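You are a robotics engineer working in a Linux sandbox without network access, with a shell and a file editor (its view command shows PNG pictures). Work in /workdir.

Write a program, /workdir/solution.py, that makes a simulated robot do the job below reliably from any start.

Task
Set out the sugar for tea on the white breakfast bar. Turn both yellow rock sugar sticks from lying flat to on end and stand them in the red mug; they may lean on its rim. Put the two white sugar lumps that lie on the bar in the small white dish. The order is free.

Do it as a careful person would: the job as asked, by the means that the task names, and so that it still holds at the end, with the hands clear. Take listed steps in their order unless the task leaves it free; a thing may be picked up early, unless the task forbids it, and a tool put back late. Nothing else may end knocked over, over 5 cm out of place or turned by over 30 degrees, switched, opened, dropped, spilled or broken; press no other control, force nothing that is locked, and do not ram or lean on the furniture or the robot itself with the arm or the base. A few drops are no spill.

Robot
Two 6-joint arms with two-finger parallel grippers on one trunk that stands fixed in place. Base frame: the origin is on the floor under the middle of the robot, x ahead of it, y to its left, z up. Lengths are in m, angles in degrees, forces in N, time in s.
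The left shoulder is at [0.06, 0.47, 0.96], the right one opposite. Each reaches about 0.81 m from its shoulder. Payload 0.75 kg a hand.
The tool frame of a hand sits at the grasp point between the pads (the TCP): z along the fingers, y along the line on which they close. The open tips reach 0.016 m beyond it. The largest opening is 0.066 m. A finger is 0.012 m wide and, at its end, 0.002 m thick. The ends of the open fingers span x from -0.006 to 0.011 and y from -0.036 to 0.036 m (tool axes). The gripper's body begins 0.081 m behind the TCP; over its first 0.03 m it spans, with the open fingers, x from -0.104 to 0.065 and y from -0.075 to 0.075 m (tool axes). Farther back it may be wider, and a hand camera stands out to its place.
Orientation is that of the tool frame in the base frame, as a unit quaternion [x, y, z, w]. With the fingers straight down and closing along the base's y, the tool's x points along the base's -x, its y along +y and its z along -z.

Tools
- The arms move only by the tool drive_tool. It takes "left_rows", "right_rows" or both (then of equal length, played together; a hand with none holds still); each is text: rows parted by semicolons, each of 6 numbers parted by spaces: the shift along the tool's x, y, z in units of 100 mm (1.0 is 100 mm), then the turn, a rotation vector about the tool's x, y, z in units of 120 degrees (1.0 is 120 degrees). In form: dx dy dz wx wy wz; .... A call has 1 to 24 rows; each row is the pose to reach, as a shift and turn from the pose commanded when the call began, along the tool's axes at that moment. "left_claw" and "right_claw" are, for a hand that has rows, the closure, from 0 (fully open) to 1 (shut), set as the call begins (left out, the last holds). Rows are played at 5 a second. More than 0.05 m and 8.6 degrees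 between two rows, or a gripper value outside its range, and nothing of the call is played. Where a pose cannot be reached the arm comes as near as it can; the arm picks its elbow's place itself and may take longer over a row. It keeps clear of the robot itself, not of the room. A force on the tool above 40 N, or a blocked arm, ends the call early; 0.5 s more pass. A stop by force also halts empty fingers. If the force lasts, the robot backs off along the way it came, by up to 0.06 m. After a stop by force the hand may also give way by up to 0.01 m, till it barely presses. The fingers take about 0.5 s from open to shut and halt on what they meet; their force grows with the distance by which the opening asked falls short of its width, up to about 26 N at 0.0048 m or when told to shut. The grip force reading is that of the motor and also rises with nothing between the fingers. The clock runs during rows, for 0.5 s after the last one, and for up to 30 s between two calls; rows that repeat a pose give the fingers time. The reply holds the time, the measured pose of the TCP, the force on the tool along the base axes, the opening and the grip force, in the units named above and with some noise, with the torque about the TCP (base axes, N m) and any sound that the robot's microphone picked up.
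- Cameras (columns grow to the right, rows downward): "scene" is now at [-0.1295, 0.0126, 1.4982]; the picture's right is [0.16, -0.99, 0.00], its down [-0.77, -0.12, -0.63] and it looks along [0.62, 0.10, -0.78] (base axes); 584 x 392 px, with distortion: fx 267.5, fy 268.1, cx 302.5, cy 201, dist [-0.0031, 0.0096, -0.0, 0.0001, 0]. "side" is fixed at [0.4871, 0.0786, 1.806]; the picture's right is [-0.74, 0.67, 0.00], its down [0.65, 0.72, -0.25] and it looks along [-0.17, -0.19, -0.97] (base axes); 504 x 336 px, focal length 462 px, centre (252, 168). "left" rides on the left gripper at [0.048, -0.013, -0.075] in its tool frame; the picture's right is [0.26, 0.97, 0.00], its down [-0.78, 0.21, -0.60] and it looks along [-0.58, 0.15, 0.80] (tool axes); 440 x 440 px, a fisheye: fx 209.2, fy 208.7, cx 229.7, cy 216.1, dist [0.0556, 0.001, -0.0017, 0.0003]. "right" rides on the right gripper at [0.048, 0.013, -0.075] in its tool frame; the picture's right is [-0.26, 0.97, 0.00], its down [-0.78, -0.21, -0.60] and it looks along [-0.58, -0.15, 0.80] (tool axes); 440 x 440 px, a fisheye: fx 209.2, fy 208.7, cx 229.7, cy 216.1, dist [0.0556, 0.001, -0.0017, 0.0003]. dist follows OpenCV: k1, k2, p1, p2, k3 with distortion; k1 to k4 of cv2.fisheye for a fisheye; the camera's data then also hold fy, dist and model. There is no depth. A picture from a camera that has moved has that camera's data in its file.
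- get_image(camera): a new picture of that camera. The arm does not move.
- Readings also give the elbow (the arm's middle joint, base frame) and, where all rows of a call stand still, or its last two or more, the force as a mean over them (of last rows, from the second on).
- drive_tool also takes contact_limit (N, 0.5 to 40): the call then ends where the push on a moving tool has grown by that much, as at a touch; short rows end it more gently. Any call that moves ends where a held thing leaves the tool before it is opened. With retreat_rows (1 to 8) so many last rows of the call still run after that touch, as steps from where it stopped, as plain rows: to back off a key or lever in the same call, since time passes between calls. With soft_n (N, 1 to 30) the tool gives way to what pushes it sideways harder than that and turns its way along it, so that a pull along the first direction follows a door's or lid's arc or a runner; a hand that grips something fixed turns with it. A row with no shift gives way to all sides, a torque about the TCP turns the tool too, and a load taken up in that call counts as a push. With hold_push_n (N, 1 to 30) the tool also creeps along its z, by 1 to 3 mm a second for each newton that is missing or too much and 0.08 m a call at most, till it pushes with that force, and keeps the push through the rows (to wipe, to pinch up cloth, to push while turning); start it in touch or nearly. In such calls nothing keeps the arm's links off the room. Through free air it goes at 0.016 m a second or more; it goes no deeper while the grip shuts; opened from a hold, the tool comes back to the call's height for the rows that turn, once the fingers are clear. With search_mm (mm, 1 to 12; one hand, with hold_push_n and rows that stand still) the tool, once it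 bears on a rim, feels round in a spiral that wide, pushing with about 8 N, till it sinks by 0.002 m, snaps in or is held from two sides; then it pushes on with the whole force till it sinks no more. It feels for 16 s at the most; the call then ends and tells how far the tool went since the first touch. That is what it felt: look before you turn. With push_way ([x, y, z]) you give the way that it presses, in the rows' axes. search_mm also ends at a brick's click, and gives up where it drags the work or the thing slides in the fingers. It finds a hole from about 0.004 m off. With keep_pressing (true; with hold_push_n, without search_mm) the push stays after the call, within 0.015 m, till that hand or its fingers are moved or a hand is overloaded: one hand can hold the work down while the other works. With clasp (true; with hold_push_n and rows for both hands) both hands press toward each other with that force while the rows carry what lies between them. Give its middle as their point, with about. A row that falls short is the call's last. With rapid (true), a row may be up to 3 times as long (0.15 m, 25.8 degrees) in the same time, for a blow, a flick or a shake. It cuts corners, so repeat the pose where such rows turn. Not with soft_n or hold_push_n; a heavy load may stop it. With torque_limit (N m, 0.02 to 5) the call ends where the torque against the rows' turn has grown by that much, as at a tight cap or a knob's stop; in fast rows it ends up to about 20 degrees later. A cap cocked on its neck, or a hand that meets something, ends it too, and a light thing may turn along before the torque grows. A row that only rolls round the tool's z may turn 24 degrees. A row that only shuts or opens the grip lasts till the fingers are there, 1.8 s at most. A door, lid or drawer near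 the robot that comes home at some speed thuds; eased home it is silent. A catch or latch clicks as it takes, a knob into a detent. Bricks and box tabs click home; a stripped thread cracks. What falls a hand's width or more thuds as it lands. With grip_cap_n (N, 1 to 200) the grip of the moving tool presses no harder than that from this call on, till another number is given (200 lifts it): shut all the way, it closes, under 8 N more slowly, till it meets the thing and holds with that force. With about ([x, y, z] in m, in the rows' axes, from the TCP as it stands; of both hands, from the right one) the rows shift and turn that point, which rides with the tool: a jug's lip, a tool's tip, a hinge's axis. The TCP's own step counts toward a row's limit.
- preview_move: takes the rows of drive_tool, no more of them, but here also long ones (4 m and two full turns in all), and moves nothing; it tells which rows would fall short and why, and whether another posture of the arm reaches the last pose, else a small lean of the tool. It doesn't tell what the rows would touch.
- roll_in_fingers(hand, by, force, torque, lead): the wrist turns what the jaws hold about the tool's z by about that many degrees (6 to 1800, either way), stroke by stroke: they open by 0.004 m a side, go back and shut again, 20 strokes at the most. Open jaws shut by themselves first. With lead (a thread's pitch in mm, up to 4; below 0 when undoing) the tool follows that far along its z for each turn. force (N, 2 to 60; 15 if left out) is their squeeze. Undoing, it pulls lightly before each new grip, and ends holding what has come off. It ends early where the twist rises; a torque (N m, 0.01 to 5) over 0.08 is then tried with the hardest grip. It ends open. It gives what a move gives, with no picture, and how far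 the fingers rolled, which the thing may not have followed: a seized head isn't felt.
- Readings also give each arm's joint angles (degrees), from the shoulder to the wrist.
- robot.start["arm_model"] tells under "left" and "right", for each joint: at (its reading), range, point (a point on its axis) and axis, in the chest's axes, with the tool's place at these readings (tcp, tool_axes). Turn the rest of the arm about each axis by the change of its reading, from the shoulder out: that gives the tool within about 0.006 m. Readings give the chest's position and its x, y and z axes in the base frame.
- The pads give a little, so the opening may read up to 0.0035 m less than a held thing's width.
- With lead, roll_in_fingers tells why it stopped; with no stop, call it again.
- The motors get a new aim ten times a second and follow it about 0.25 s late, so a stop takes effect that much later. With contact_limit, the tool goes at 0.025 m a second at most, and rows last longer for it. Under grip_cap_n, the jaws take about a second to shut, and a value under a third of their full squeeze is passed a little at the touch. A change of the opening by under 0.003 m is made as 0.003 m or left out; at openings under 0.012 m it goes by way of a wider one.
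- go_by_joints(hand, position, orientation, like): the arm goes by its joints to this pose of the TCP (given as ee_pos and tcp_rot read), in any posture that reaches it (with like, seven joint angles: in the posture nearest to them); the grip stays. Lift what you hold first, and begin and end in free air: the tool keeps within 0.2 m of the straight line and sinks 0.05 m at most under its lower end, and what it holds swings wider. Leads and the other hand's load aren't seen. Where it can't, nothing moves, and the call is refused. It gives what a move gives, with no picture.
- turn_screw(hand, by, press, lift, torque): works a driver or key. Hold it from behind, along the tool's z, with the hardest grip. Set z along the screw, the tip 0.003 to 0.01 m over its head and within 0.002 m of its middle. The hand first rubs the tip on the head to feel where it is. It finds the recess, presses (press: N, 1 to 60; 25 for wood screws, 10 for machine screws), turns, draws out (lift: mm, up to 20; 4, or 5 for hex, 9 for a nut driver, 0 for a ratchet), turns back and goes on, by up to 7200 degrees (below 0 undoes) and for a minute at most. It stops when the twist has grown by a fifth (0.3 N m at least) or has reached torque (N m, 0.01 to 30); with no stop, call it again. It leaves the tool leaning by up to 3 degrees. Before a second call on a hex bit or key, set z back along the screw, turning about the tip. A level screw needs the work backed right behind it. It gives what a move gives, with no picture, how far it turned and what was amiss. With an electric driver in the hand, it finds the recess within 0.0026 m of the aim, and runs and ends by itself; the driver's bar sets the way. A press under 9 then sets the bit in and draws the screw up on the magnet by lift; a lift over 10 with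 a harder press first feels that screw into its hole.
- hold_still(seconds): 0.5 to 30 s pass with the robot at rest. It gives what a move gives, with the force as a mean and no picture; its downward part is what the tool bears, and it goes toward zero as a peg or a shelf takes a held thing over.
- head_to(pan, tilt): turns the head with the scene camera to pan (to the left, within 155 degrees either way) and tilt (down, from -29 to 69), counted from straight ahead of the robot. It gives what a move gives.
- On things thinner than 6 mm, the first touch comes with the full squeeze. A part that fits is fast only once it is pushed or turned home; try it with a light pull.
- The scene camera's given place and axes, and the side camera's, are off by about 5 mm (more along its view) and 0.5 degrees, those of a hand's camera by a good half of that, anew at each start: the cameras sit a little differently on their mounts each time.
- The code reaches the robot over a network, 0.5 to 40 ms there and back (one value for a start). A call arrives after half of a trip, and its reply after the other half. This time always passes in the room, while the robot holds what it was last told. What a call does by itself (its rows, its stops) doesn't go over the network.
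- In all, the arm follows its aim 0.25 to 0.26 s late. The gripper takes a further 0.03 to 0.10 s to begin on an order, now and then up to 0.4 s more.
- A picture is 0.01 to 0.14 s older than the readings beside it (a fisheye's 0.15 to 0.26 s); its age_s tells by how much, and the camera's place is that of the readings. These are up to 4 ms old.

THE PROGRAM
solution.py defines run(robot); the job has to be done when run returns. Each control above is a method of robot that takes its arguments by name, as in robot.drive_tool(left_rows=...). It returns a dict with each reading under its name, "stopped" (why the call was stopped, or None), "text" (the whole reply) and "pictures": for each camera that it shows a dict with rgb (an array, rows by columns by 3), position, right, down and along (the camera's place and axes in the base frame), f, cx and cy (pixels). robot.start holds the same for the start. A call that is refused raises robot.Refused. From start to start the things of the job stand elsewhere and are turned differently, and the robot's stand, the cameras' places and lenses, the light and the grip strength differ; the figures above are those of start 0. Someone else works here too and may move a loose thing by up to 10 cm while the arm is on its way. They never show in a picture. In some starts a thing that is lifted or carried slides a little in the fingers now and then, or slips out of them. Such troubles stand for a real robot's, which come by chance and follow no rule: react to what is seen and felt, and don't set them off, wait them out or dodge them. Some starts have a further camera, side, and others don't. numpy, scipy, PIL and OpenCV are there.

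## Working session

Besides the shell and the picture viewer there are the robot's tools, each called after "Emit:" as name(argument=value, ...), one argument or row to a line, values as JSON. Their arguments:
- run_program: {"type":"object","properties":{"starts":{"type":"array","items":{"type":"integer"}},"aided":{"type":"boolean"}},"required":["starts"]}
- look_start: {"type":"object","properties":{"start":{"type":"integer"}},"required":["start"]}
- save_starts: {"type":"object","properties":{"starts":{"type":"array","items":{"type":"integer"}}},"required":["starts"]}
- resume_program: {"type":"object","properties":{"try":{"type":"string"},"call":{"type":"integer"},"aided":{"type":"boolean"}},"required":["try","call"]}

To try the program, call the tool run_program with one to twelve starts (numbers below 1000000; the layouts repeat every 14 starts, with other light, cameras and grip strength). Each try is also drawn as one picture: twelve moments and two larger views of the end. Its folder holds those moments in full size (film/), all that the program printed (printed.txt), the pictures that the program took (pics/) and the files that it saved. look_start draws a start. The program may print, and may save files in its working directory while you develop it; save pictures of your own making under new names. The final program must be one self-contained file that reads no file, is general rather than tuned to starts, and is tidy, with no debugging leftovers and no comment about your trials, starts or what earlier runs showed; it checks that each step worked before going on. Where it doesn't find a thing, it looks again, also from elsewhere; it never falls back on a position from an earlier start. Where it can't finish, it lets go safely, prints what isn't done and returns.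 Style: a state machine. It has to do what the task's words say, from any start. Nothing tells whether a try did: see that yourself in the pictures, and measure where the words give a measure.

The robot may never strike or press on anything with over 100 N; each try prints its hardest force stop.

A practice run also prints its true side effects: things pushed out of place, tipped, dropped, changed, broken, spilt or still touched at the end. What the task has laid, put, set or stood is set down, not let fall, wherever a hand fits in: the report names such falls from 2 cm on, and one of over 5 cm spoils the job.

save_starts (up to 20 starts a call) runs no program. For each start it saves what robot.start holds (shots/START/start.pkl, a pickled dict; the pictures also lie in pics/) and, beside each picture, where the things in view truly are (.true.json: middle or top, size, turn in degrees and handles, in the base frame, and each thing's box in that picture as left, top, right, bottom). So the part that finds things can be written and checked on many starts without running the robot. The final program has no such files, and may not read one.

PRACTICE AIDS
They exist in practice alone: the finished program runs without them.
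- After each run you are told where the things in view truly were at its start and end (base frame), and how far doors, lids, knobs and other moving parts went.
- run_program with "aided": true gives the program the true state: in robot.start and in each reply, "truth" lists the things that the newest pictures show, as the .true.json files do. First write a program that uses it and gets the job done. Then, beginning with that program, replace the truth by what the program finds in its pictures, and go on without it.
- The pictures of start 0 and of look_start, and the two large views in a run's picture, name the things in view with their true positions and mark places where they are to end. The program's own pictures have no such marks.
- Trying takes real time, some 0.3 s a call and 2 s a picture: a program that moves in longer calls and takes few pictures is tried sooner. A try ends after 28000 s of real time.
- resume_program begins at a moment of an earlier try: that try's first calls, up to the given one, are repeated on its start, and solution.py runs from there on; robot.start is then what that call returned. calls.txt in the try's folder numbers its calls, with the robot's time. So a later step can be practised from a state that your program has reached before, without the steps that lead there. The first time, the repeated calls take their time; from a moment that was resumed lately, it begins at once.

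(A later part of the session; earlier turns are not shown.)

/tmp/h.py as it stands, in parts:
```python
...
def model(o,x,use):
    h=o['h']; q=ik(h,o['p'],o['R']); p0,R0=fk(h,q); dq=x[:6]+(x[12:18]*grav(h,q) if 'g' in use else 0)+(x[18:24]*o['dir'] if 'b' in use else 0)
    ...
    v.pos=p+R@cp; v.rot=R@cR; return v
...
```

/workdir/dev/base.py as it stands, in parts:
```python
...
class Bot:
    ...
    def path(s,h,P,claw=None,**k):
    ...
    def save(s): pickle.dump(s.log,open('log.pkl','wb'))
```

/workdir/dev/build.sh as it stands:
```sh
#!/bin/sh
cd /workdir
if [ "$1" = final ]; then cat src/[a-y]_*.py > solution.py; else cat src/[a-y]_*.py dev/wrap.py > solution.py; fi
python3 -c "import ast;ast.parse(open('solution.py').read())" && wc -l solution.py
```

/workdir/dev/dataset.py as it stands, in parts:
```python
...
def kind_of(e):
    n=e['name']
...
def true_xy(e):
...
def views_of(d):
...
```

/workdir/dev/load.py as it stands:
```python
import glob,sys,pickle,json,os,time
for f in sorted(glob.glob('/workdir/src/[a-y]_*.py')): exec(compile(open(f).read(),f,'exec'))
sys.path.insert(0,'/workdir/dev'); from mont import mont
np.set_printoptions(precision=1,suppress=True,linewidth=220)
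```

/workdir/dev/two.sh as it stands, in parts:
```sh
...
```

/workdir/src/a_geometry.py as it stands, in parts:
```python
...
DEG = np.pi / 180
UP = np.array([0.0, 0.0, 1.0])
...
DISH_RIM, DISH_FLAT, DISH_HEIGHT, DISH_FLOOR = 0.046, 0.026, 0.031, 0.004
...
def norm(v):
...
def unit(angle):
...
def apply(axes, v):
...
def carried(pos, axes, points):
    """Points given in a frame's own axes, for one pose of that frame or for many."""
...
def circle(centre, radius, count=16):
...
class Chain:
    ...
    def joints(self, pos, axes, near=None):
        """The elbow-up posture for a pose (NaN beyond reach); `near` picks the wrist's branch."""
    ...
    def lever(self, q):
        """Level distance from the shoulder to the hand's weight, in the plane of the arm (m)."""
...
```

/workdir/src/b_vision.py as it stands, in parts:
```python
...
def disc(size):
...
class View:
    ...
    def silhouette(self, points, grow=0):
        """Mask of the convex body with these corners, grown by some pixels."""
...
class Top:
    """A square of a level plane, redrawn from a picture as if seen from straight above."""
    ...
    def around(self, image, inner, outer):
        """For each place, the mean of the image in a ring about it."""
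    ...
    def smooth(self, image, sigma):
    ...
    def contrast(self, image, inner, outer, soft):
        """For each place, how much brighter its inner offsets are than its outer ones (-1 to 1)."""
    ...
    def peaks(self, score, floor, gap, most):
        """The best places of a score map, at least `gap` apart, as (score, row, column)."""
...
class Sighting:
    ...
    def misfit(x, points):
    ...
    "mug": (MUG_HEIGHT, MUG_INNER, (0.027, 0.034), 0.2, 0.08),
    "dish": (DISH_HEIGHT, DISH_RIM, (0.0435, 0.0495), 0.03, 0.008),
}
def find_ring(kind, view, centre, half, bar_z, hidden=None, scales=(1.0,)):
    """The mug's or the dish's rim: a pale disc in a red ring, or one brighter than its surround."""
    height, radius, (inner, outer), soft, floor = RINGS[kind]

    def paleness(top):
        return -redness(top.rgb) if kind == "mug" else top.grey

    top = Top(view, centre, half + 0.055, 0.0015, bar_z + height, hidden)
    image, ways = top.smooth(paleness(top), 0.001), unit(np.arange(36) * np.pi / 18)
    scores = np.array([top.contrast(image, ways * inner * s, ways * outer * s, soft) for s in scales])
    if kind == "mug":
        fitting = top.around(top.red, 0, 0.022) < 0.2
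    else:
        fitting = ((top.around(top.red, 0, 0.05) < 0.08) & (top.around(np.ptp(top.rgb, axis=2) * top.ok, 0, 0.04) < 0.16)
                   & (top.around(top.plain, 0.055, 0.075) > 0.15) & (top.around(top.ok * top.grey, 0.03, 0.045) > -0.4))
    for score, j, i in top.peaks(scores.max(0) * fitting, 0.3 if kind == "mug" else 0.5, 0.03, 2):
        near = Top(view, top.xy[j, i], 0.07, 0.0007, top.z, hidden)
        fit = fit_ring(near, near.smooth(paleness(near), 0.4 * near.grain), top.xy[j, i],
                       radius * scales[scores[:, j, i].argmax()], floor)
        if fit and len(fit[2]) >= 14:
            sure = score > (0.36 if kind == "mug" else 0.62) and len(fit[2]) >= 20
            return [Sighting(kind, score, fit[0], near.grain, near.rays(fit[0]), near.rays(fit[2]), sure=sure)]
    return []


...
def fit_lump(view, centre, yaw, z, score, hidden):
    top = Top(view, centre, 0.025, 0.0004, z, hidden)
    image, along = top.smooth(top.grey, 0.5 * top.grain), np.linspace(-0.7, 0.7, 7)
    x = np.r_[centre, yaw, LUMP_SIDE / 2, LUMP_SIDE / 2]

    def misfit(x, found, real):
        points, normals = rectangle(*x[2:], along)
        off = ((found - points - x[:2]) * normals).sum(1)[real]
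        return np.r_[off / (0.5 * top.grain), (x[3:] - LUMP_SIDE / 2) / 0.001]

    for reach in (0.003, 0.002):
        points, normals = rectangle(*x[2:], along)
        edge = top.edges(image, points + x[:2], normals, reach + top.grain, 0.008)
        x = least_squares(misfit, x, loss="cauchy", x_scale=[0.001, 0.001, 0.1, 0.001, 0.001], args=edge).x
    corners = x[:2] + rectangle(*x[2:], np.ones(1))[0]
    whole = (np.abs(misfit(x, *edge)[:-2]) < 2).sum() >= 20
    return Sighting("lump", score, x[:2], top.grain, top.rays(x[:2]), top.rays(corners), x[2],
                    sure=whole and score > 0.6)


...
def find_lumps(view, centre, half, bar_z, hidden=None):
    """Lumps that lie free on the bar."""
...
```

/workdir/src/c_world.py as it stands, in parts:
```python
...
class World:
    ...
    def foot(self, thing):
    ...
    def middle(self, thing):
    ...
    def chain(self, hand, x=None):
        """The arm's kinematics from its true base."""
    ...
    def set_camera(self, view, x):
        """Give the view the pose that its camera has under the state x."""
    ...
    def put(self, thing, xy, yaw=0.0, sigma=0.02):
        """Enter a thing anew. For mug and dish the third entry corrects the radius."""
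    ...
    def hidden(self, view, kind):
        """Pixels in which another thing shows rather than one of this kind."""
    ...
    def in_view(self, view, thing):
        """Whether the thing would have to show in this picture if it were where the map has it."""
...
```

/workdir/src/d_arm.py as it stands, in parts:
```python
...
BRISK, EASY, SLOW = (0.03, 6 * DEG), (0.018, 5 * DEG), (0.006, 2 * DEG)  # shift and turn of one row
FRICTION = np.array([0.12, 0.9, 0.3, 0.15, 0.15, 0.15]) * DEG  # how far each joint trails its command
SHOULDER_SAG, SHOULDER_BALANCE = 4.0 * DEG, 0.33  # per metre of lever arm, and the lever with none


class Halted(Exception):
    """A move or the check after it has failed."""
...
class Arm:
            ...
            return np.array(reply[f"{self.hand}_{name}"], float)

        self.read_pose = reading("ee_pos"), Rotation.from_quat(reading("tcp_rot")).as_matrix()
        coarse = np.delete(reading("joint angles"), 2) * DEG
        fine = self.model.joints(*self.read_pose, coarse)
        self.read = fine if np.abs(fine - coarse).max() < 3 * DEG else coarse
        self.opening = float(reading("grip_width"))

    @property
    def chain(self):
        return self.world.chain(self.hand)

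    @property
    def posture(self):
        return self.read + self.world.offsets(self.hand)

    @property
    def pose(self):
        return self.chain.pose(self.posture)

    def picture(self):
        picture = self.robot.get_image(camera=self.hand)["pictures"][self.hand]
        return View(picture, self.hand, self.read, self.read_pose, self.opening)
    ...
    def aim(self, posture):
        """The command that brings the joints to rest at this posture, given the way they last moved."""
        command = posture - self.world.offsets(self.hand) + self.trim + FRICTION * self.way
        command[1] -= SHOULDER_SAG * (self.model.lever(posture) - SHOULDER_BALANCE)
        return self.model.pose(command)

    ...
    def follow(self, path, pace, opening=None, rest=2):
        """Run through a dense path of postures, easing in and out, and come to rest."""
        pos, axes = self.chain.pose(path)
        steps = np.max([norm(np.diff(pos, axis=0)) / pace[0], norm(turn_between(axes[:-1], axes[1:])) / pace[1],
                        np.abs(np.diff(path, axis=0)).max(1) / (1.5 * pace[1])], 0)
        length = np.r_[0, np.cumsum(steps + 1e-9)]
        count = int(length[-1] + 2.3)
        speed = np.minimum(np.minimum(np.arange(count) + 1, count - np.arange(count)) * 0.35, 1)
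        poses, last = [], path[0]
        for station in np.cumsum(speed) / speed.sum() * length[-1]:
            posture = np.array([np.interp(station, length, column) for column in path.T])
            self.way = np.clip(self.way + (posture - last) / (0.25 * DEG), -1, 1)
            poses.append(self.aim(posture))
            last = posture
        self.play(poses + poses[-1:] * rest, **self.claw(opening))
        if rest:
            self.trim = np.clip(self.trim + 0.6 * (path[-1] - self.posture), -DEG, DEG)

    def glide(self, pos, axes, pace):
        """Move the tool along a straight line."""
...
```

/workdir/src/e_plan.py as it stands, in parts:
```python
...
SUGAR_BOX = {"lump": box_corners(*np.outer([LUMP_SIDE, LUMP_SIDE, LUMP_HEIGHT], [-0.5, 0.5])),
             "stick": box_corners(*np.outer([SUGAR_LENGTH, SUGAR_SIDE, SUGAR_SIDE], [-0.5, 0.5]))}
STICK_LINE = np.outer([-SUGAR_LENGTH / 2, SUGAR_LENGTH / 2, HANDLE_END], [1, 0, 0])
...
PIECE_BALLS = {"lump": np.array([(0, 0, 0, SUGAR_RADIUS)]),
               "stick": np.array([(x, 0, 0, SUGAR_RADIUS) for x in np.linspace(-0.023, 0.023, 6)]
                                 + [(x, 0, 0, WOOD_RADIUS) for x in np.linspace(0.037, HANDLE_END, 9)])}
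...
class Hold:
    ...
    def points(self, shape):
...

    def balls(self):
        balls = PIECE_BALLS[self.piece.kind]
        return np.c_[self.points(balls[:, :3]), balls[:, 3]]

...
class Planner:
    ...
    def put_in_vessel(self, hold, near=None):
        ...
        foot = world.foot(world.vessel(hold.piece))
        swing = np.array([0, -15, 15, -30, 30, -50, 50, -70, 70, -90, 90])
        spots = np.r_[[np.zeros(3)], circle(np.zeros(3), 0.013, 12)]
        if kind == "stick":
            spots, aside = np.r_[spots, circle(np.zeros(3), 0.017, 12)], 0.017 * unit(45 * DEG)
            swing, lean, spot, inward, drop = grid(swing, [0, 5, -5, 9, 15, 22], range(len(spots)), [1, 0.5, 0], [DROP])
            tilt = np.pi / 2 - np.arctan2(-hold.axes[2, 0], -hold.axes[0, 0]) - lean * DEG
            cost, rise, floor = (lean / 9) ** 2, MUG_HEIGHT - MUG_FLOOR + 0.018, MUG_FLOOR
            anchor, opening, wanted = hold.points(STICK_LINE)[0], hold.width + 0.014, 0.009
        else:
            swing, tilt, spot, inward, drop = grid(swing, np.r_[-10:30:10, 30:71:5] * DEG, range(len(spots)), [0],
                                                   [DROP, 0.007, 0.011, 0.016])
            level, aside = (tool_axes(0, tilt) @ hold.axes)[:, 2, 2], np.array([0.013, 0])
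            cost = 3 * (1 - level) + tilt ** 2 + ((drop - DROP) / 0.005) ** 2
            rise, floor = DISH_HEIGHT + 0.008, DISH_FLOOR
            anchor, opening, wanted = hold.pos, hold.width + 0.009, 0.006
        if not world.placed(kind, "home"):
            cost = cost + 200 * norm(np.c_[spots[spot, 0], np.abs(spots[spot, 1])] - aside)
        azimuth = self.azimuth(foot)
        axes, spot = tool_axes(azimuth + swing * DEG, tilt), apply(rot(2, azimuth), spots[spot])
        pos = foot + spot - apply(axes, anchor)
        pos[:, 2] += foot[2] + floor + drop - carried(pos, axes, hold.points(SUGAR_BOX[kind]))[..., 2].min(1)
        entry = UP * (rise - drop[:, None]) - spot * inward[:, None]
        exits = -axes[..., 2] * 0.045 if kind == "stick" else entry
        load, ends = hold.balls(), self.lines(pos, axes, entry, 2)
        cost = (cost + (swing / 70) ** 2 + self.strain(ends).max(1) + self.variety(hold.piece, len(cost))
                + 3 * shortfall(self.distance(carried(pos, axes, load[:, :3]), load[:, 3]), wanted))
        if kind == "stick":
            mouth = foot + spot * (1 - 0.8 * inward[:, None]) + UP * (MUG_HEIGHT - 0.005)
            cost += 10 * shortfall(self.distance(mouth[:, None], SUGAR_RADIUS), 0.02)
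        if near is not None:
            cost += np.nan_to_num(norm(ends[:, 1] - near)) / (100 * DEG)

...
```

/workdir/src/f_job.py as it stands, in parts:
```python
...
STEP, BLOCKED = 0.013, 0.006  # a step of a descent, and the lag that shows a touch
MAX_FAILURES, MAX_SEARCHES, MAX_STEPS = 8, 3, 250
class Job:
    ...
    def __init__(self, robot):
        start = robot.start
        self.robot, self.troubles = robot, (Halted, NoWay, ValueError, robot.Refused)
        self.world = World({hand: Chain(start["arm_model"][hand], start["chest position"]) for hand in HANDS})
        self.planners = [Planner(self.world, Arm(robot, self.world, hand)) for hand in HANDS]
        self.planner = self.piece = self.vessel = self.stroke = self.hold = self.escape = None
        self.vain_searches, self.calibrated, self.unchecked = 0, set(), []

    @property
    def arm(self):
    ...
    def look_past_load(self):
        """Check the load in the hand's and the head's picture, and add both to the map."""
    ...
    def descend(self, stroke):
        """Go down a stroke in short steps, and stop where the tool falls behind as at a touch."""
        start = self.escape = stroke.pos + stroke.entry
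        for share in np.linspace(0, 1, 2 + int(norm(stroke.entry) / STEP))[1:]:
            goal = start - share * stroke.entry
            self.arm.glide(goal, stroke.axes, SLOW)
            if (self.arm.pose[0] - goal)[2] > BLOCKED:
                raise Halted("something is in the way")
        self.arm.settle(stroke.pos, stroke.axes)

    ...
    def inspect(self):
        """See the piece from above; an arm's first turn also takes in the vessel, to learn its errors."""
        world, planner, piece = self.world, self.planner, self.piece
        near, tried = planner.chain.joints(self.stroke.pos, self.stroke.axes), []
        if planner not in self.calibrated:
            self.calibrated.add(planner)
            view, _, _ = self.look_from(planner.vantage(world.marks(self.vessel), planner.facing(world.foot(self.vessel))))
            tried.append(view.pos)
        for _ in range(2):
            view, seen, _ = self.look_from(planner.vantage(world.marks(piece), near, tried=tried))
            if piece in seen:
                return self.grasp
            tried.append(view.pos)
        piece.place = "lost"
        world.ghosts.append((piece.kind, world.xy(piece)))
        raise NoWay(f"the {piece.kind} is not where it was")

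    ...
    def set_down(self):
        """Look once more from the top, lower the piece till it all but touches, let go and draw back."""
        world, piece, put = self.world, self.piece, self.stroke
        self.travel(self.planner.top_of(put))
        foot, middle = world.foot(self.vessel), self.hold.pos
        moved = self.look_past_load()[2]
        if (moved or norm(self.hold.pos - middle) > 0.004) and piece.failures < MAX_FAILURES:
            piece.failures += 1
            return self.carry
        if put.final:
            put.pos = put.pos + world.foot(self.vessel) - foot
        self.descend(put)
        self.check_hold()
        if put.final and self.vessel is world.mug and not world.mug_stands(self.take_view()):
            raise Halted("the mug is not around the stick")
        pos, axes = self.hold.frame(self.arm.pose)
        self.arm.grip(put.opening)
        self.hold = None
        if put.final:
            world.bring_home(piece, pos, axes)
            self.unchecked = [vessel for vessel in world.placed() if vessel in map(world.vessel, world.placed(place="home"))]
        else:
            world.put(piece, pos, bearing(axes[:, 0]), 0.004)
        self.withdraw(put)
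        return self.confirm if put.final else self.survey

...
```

View /tmp/m.png

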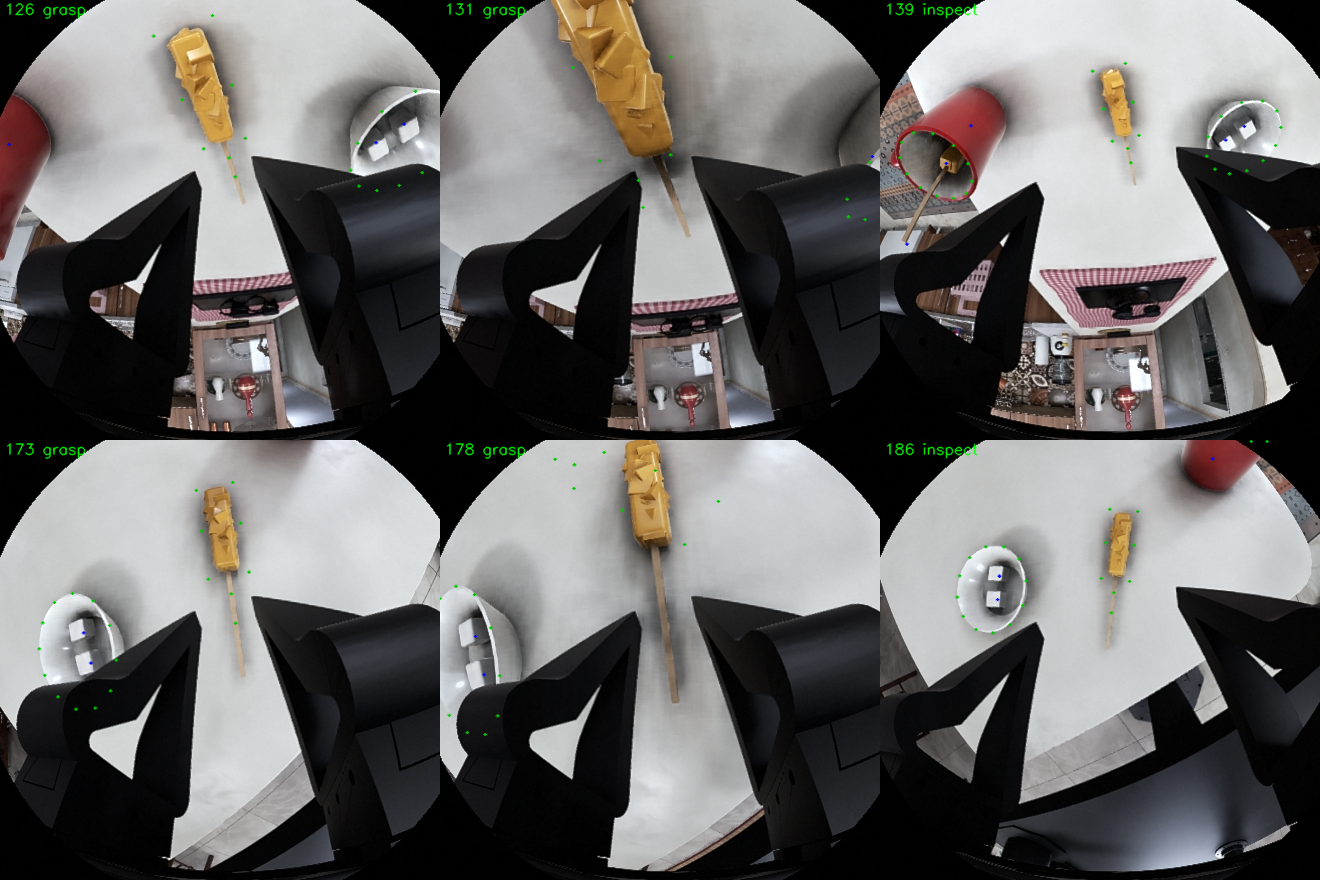

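```bash
cd /workdir && python3 - <<'E'
def sub(p,a,b):
    s=open(p).read(); assert s.count(a)==1,(p,a,s.count(a)); open(p,'w').write(s.replace(a,b))
p='src/d_arm.py'
sub(p,"""FRICTION = np.array([0.12, 0.9, 0.3, 0.15, 0.15, 0.15]) * DEG  # how far each joint trails its command
SHOULDER_SAG, SHOULDER_BALANCE = 4.0 * DEG, 0.33  # per metre of lever arm, and the lever with none
""","""FRICTION = np.array([0.12, 0.95, 0.35, 0.15, 0.18, 0.15]) * DEG  # how far each joint trails its command
# At the shoulder: the offset at a middling lever arm, and the growth of offset and friction per metre of it.
MID_LEVER, SHOULDER_OFFSET, SHOULDER_SAG, SHOULDER_FRICTION = 0.45, 0.55 * DEG, 4.0 * DEG, 1.3 * DEG
""")
sub(p,"""        command[1] -= SHOULDER_SAG * (self.model.lever(posture) - SHOULDER_BALANCE)
""","""        lever = self.model.lever(posture) - MID_LEVER
        command[1] += lever * (SHOULDER_FRICTION * self.way[1] - SHOULDER_SAG) - SHOULDER_OFFSET
""")
sub(p,"""            self.trim = np.clip(self.trim + 0.6 * (path[-1] - self.posture), -DEG, DEG)
""","""            self.trim = np.clip(self.trim + 0.6 * (path[-1] - self.posture) * self.way ** 4, -DEG, DEG)
""")
p='src/e_plan.py'
sub(p,"""    def balls(self):
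        balls = PIECE_BALLS""","""    @property
    def anchor(self):
        \"\"\"The point by which the piece is aimed: a stick's sugar end, a lump's middle.\"\"\"
        return self.points(STICK_LINE)[0] if self.piece.kind == "stick" else self.pos

    def balls(self):
        balls = PIECE_BALLS""")
sub(p,"anchor, opening, wanted = hold.points(STICK_LINE)[0], hold.width + 0.014, 0.009","opening, wanted = hold.width + 0.014, 0.009")
sub(p,"anchor, opening, wanted = hold.pos, hold.width + 0.009, 0.006","opening, wanted = hold.width + 0.009, 0.007")
sub(p,"pos = foot + spot - apply(axes, anchor)","pos = foot + spot - apply(axes, hold.anchor)")
sub(p,"""if kind == "stick" else entry
""","""if kind == "stick" else entry + UP * 0.015
""")
p='src/f_job.py'
sub(p,"""            self.arm.glide(goal, stroke.axes, SLOW)
            if (self.arm.pose[0] - goal)[2] > BLOCKED:
                raise Halted("something is in the way")
""","""            for _ in range(2):
                self.arm.glide(goal, stroke.axes, SLOW)
                if (self.arm.pose[0] - goal)[2] < BLOCKED:
                    break
            else:
                raise Halted("something is in the way")
""")
sub(p,"""        foot, middle = world.foot(self.vessel), self.hold.pos
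        moved = self.look_past_load()[2]
        if (moved or norm(self.hold.pos - middle) > 0.004) and piece.failures < MAX_FAILURES:
            piece.failures += 1
            return self.carry
        if put.final:
            put.pos = put.pos + world.foot(self.vessel) - foot
""","""        foot, anchor = world.foot(self.vessel), self.hold.anchor
        moved = self.look_past_load()[2]
        if (moved or norm(self.hold.anchor - anchor) > 0.012) and piece.failures < MAX_FAILURES:
            piece.failures += 1
            return self.carry
        if put.final:
            put.pos = put.pos + world.foot(self.vessel) - foot + put.axes @ (anchor - self.hold.anchor)
""")
E
dev/build.sh; OMP_NUM_THREADS=1 python3 dev/t_lump.py /tmp/m.png runs/013_start6; F=1 dev/two.sh dev/t_detect.py runs/013_start6 runs/013_start7
```

```text
1996 solution.py
('mug', 'head') 17 miss 4 false 0
('dish', 'head') 27 miss 0 false 0
('lump', 'head') 28 miss 0 false 1
('stick', 'head') 32 miss 0 false 0
('mug', 'hand') 9 miss 0 false 0
('dish', 'hand') 45 miss 0 false 0
('lump', 'hand') 37 miss 5 false 2
('stick', 'hand') 50 miss 0 false 0
('mug', 'head') 21 miss 1 false 0
('dish', 'head') 29 miss 0 false 0
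('lump', 'head') 7 miss 0 false 0
('stick', 'head') 32 miss 0 false 0
('mug', 'hand') 9 miss 0 false 0
('dish', 'hand') 19 miss 3 false 0
('lump', 'hand') 8 miss 0 false 1
('stick', 'hand') 24 miss 1 false 0
```

View /tmp/m.png

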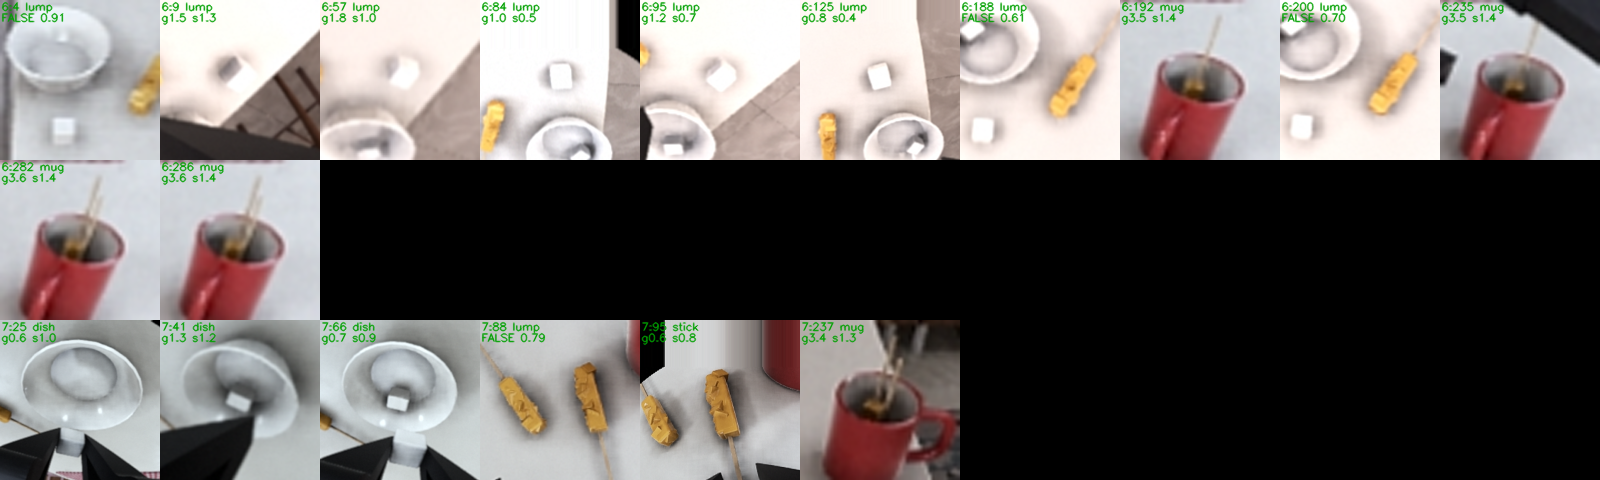

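```bash
cd /workdir && cat > /tmp/t.py <<'E'
src=open('/workdir/dev/dataset.py').read().split("if __name__")[0]; exec(src)
np.set_printoptions(precision=2)
for W,v,k,nxt,truth,way,arms in views_of('runs/013_start6'):
    if k['n'] not in (84,95,125): continue
    W.x=nxt['x'].copy(); W.set_camera(v,W.x)
    for e in truth:
        if kind_of(e)!='lump' or e['centre'][2]>0.9035: continue
        xy,yaw=true_xy(e)
        print(k['n'],[(s.score,s.sure,(s.xy-xy)*1000) for s in find_lumps(v,xy,0.02,W.bar_z,W.hidden(v,'lump'))])
from PIL import Image; ims=[]
for W,v,k,nxt,truth,way,arms in views_of('runs/013_start7'):
    if k['n'] not in (22,25,56,66,41): continue
    W.x=nxt['x'].copy(); W.set_camera(v,W.x)
    if k['hold']: v.held=v.silhouette(carried(*k['pose'],carried(*k['hold'][:2],SUGAR_BOX['lump']*1.3)),2)
    xy=W.xy(W.dish); hidden=W.hidden(v,'dish')
    top=Top(v,xy,0.075,0.0015,W.bar_z+DISH_HEIGHT,hidden); image, ways = top.smooth(top.grey, 0.001), unit(np.arange(36) * np.pi / 18)
    c=len(image)//2
    print(k['n'],[(s.score,s.sure,len(s.outline)) for s in find_ring('dish',v,xy,0.02,W.bar_z,hidden)],[[top.contrast(image,ways*a,ways*b,0.03)[c-3:c+4,c-3:c+4].max().round(2) for b in (0.048,0.0495,0.051)] for a in (0.0435,0.0445,0.0455)])
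    top=Top(v,xy,0.075,0.0005,W.bar_z+DISH_HEIGHT,hidden); im=(np.clip((top.grey+0.4)/0.5,0,1)*255*top.ok).astype(np.uint8); im=np.dstack([im]*3)
    for r in (0.0435,0.0495):
        for p in (150+ways*r/0.0005): cv2.circle(im,tuple(p.round().astype(int).tolist()),0,(255,0,0),-1)
    ims.append(im)
Image.fromarray(np.hstack(ims)).save('/tmp/m.png')
E
OMP_NUM_THREADS=1 python3 /tmp/t.py
```

```text
84 [(0.7320340275764465, np.False_, array([0.02, 1.17])), (0.5194051265716553, np.False_, array([22.22,  1.45]))]
95 [(0.7138199210166931, np.False_, array([ 0.7 , -0.18]))]
125 [(0.9668051600456238, np.False_, array([-2.82,  0.26])), (0.5149766206741333, np.False_, array([22.01, -0.29]))]
22 [(0.6236451268196106, True, 34)] [[np.float32(0.65), np.float32(0.62), np.float32(0.61)], [np.float32(0.67), np.float32(0.63), np.float32(0.62)], [np.float32(0.67), np.float32(0.63), np.float32(0.61)]]
25 [(0.5435793995857239, False, 36)] [[np.float32(0.55), np.float32(0.54), np.float32(0.53)], [np.float32(0.62), np.float32(0.58), np.float32(0.55)], [np.float32(0.64), np.float32(0.54), np.float32(0.5)]]
41 [(0.6466019749641418, False, 14)] [[np.float32(0.57), np.float32(0.6), np.float32(0.59)], [np.float32(0.63), np.float32(0.67), np.float32(0.67)], [np.float32(0.67), np.float32(0.7), np.float32(0.68)]]
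56 [(0.6322408318519592, True, 34)] [[np.float32(0.65), np.float32(0.63), np.float32(0.62)], [np.float32(0.68), np.float32(0.66), np.float32(0.66)], [np.float32(0.64), np.float32(0.61), np.float32(0.6)]]
66 [(0.7021462917327881, False, 18)] [[np.float32(0.6), np.float32(0.58), np.float32(0.56)], [np.float32(0.64), np.float32(0.6), np.float32(0.59)], [np.float32(0.63), np.float32(0.56), np.float32(0.52)]]
```

View /tmp/m.png

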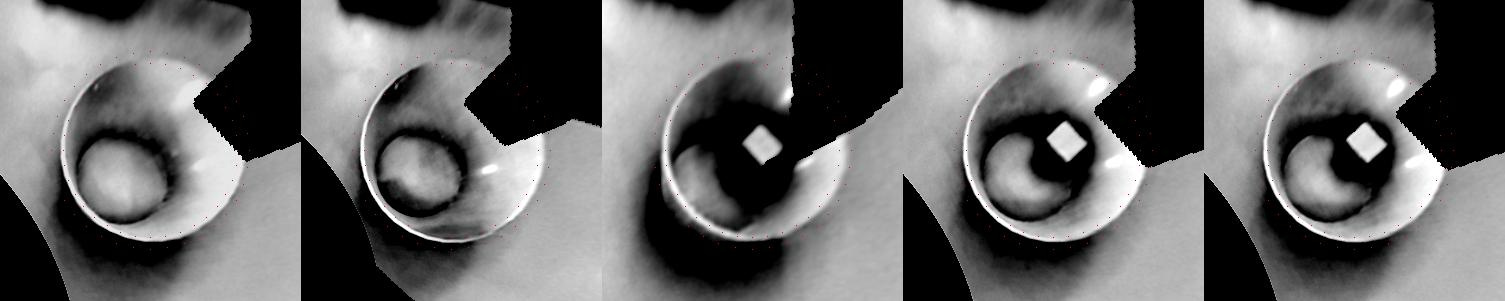

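```bash
cd /workdir && cat > /tmp/t.py <<'E'
src=open('/workdir/dev/dataset.py').read().split("if __name__")[0]; exec(src)
np.set_printoptions(precision=2)
R=[]
ways=unit(np.arange(36) * np.pi / 18)
for d in sys.argv[2:]:
  for W,v,k,nxt,truth,way,arms in views_of(d):
    W.x=nxt['x'].copy(); W.set_camera(v,W.x)
    if W.dish.place!='bar' or not W.in_view(v,W.dish): continue
    if k['hold']: v.held=v.silhouette(carried(*k['pose'],carried(*k['hold'][:2],SUGAR_BOX['lump' if k['piece']<4 else 'stick']*1.3)),2)
    if not W.in_view(v,W.dish): continue
    T=[true_xy(e)[0] for e in truth if kind_of(e)=='dish']
    if not T or (v.hand is None and k['n']%3): continue
    xy=T[0]; hidden=W.hidden(v,'dish')
    top=Top(v,xy,0.2,0.0015,W.bar_z+DISH_HEIGHT,hidden); dist=norm(top.xy-xy)
    fitting = ((top.around(top.red, 0, 0.05) < 0.08) & (top.around(np.ptp(top.rgb, axis=2) * top.ok, 0, 0.04) < 0.16)
                   & (top.around(top.plain, 0.055, 0.075) > 0.15) & (top.around(top.ok * top.grey, 0.03, 0.045) > -0.4))
    row=[v.hand is None]
    g=top.grey.astype(np.float32)
    for image,a,b in ((top.smooth(g,0.001),0.0435,0.0495),(top.smooth(cv2.dilate(g,disc(3)),0.0007),0.0445,0.0500),(top.smooth(cv2.dilate(g,disc(3)),0.0007),0.0440,0.0510),(top.smooth(g,0.0005),0.0445,0.0495)):
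        S=top.contrast(image,ways*a,ways*b,0.03)*fitting
        row+=[S[dist<0.004].max(),S[(dist>0.007)&(dist<0.03)].max(),S[dist>0.03].max()]
    R.append(row)
R=np.array(R)
for head in (0,1):
    X=R[R[:,0]==head][:,1:].reshape(-1,4,3)
    for i in range(4): print('head' if head else 'hand',len(X),i,'true',np.percentile(X[:,i,0],[0,5,20,50]),'margin near',np.percentile(X[:,i,0]-X[:,i,1],[0,5,20,50]),'far',np.percentile(X[:,i,2],[50,95,100]))
E
dev/two.sh /tmp/t.py runs/013_start6 runs/011_start0 runs/011_start1 runs/011_start2 runs/013_start7 runs/011_start3 runs/011_start4 runs/011_start5
```

```text
hand 63 0 true [0.06 0.29 0.77 0.97] margin near [-0.53 -0.15  0.09  0.33] far [0.63 0.78 0.86]
hand 63 1 true [-0.13  0.58  0.82  0.97] margin near [-0.81 -0.05  0.15  0.34] far [0.59 0.72 0.81]
hand 63 2 true [0.12 0.6  0.83 0.96] margin near [-0.52 -0.07  0.1   0.27] far [0.62 0.75 0.83]
hand 63 3 true [-0.16  0.34  0.71  0.96] margin near [-0.83 -0.02  0.24  0.45] far [0.61 0.76 0.84]
head 18 0 true [0.51 0.71 0.78 0.99] margin near [0.01 0.06 0.13 0.33] far [0.53 0.65 0.66]
head 18 1 true [0.54 0.74 0.8  1.  ] margin near [0.   0.08 0.11 0.32] far [0.5  0.62 0.63]
head 18 2 true [0.56 0.79 0.86 1.  ] margin near [-0.02  0.04  0.08  0.24] far [0.54 0.65 0.66]
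head 18 3 true [0.53 0.73 0.79 1.  ] margin near [0.03 0.06 0.24 0.4 ] far [0.5  0.63 0.65]
hand 55 0 true [-0.53 -0.43 -0.13  0.5 ] margin near [-1.53 -1.43 -0.8   0.  ] far [0.61 0.78 0.82]
hand 55 1 true [-0.55 -0.42 -0.07  0.58] margin near [-1.55 -1.42 -0.9   0.02] far [0.58 0.72 0.79]
hand 55 2 true [-0.51 -0.41 -0.09  0.66] margin near [-1.51 -1.41 -0.87 -0.02] far [0.62 0.75 0.84]
hand 55 3 true [-0.54 -0.46 -0.12  0.28] margin near [-1.29 -1.26 -0.82 -0.07] far [0.59 0.75 0.79]
head 18 0 true [-0.    0.49  0.64  0.99] margin near [-0.92 -0.5  -0.13  0.12] far [0.44 0.6  0.64]
head 18 1 true [-0.04  0.61  0.81  0.99] margin near [-0.97 -0.37  0.    0.14] far [0.43 0.6  0.62]
head 18 2 true [-0.04  0.62  0.83  1.  ] margin near [-1.   -0.29 -0.    0.07] far [0.45 0.61 0.61]
head 18 3 true [-0.03  0.48  0.74  0.98] margin near [-0.97 -0.51  0.03  0.23] far [0.42 0.57 0.57]
```

```bash
cd /workdir && sed -i 's/row+=\[S\[dist<0.004\].max(),S\[(dist>0.007)&(dist<0.03)\].max(),S\[dist>0.03\].max()\]/b=np.unravel_index(np.where(dist<0.02,S,-9).argmax(),S.shape); d2=norm(top.xy-top.xy[b]); row+=[S[b],S[(d2>0.006)\&(d2<0.03)].max(),S[d2>0.03].max()]/' /tmp/t.py; dev/two.sh /tmp/t.py runs/013_start6 runs/011_start0 runs/011_start1 runs/011_start2 runs/013_start7 runs/011_start3 runs/011_start4 runs/011_start5
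```

```text
hand 63 0 true [0.23 0.44 0.78 0.97] margin near [-0.12  0.05  0.18  0.47] far [0.63 0.78 0.86]
hand 63 1 true [0.43 0.62 0.83 0.97] margin near [0.09 0.22 0.35 0.54] far [0.59 0.72 0.81]
hand 63 2 true [0.34 0.62 0.83 0.97] margin near [0.04 0.06 0.15 0.34] far [0.62 0.75 0.83]
hand 63 3 true [0.22 0.53 0.74 0.96] margin near [-0.09  0.27  0.34  0.56] far [0.61 0.76 0.84]
head 18 0 true [0.51 0.71 0.78 0.99] margin near [0.1  0.18 0.26 0.35] far [0.53 0.65 0.66]
head 18 1 true [0.54 0.74 0.8  1.  ] margin near [0.   0.1  0.2  0.34] far [0.5  0.62 0.63]
head 18 2 true [0.56 0.8  0.86 1.  ] margin near [0.05 0.13 0.16 0.21] far [0.54 0.65 0.66]
head 18 3 true [0.53 0.73 0.79 1.  ] margin near [0.12 0.18 0.3  0.5 ] far [0.5  0.63 0.65]
hand 55 0 true [0.3  0.37 0.63 0.91] margin near [-0.03  0.03  0.2   0.54] far [0.61 0.78 0.82]
hand 55 1 true [0.35 0.54 0.75 0.95] margin near [0.04 0.19 0.28 0.59] far [0.58 0.72 0.79]
hand 55 2 true [0.35 0.5  0.74 0.93] margin near [0.05 0.09 0.22 0.45] far [0.62 0.75 0.84]
hand 55 3 true [0.31 0.39 0.59 0.78] margin near [0.06 0.14 0.28 0.54] far [0.59 0.75 0.79]
head 18 0 true [0.7  0.74 0.94 1.  ] margin near [0.03 0.1  0.31 0.47] far [0.44 0.6  0.64]
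head 18 1 true [0.79 0.81 0.95 0.99] margin near [0.08 0.19 0.32 0.42] far [0.43 0.6  0.62]
head 18 2 true [0.77 0.8  0.96 1.  ] margin near [0.02 0.09 0.13 0.24] far [0.45 0.61 0.61]
head 18 3 true [0.71 0.78 0.94 0.99] margin near [0.27 0.3  0.48 0.58] far [0.42 0.57 0.57]
```

```bash
cd /workdir && python3 - <<'E'
def sub(p,a,b):
    s=open(p).read(); assert s.count(a)==1,(p,a,s.count(a)); open(p,'w').write(s.replace(a,b))
p='src/b_vision.py'
sub(p,"(0.0435, 0.0495), 0.03","(0.0445, 0.05), 0.03")
sub(p,"""    image, ways = top.smooth(paleness(top), 0.001), unit(np.arange(36) * np.pi / 18)
    scores = np.array([top.contrast(image, ways * inner * s, ways * outer * s, soft) for s in scales])
    if kind == "mug":
        fitting = top.around(top.red, 0, 0.022) < 0.2
    else:
        fitting = (""","""    if kind == "mug":
        image, fitting = top.smooth(paleness(top), 0.001), top.around(top.red, 0, 0.022) < 0.2
    else:
        image = top.smooth(cv2.dilate(paleness(top), disc(3)), 0.0007)  # widens the rim's thin bright line
        fitting = (""")
sub(p,"""    for score, j, i in top.peaks(scores.max(0) * fitting,""","""    ways = unit(np.arange(36) * np.pi / 18)
    scores = np.array([top.contrast(image, ways * inner * s, ways * outer * s, soft) for s in scales])
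    for score, j, i in top.peaks(scores.max(0) * fitting,""")
sub(p,"""    whole = (np.abs(misfit(x, *edge)[:-2]) < 2).sum() >= 20
""","""    fitting = (np.abs(misfit(x, *edge)[:-2]) < 2).sum()
""")
sub(p,"sure=whole and score > 0.6)","sure=score > 0.6 and fitting >= (17 if score > 0.9 else 20))")
p='src/f_job.py'
sub(p,"""        near, tried = planner.chain.joints(self.stroke.pos, self.stroke.axes), []
""","""        near, tried = planner.chain.joints(self.stroke.pos, self.stroke.axes), self.blind[piece][-3:]
""")
sub(p,"""            tried.append(view.pos)
        piece.place = "lost"
""","""            tried.append(view.pos)
        piece.place, self.blind[piece] = "lost", tried
""")
sub(p,"""self.unchecked = 0, set(), []
""","""self.unchecked = 0, set(), []
        self.blind = {piece: [] for piece in self.world.pieces}  # camera places from which a piece did not show
""")
E
dev/build.sh; K=dish,lump F=1 dev/two.sh dev/t_detect.py runs/013_start6 runs/011_start0 runs/011_start1 runs/011_start2 runs/013_start7 runs/011_start3 runs/011_start4 runs/011_start5
```

```text
1998 solution.py
('dish', 'head') 60 miss 1 false 0
('lump', 'head') 40 miss 0 false 5
('dish', 'hand') 76 miss 2 false 0
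('lump', 'hand') 67 miss 7 false 5
('dish', 'head') 59 miss 0 false 0
('lump', 'head') 19 miss 0 false 15
('dish', 'hand') 61 miss 6 false 0
('lump', 'hand') 29 miss 0 false 1
```

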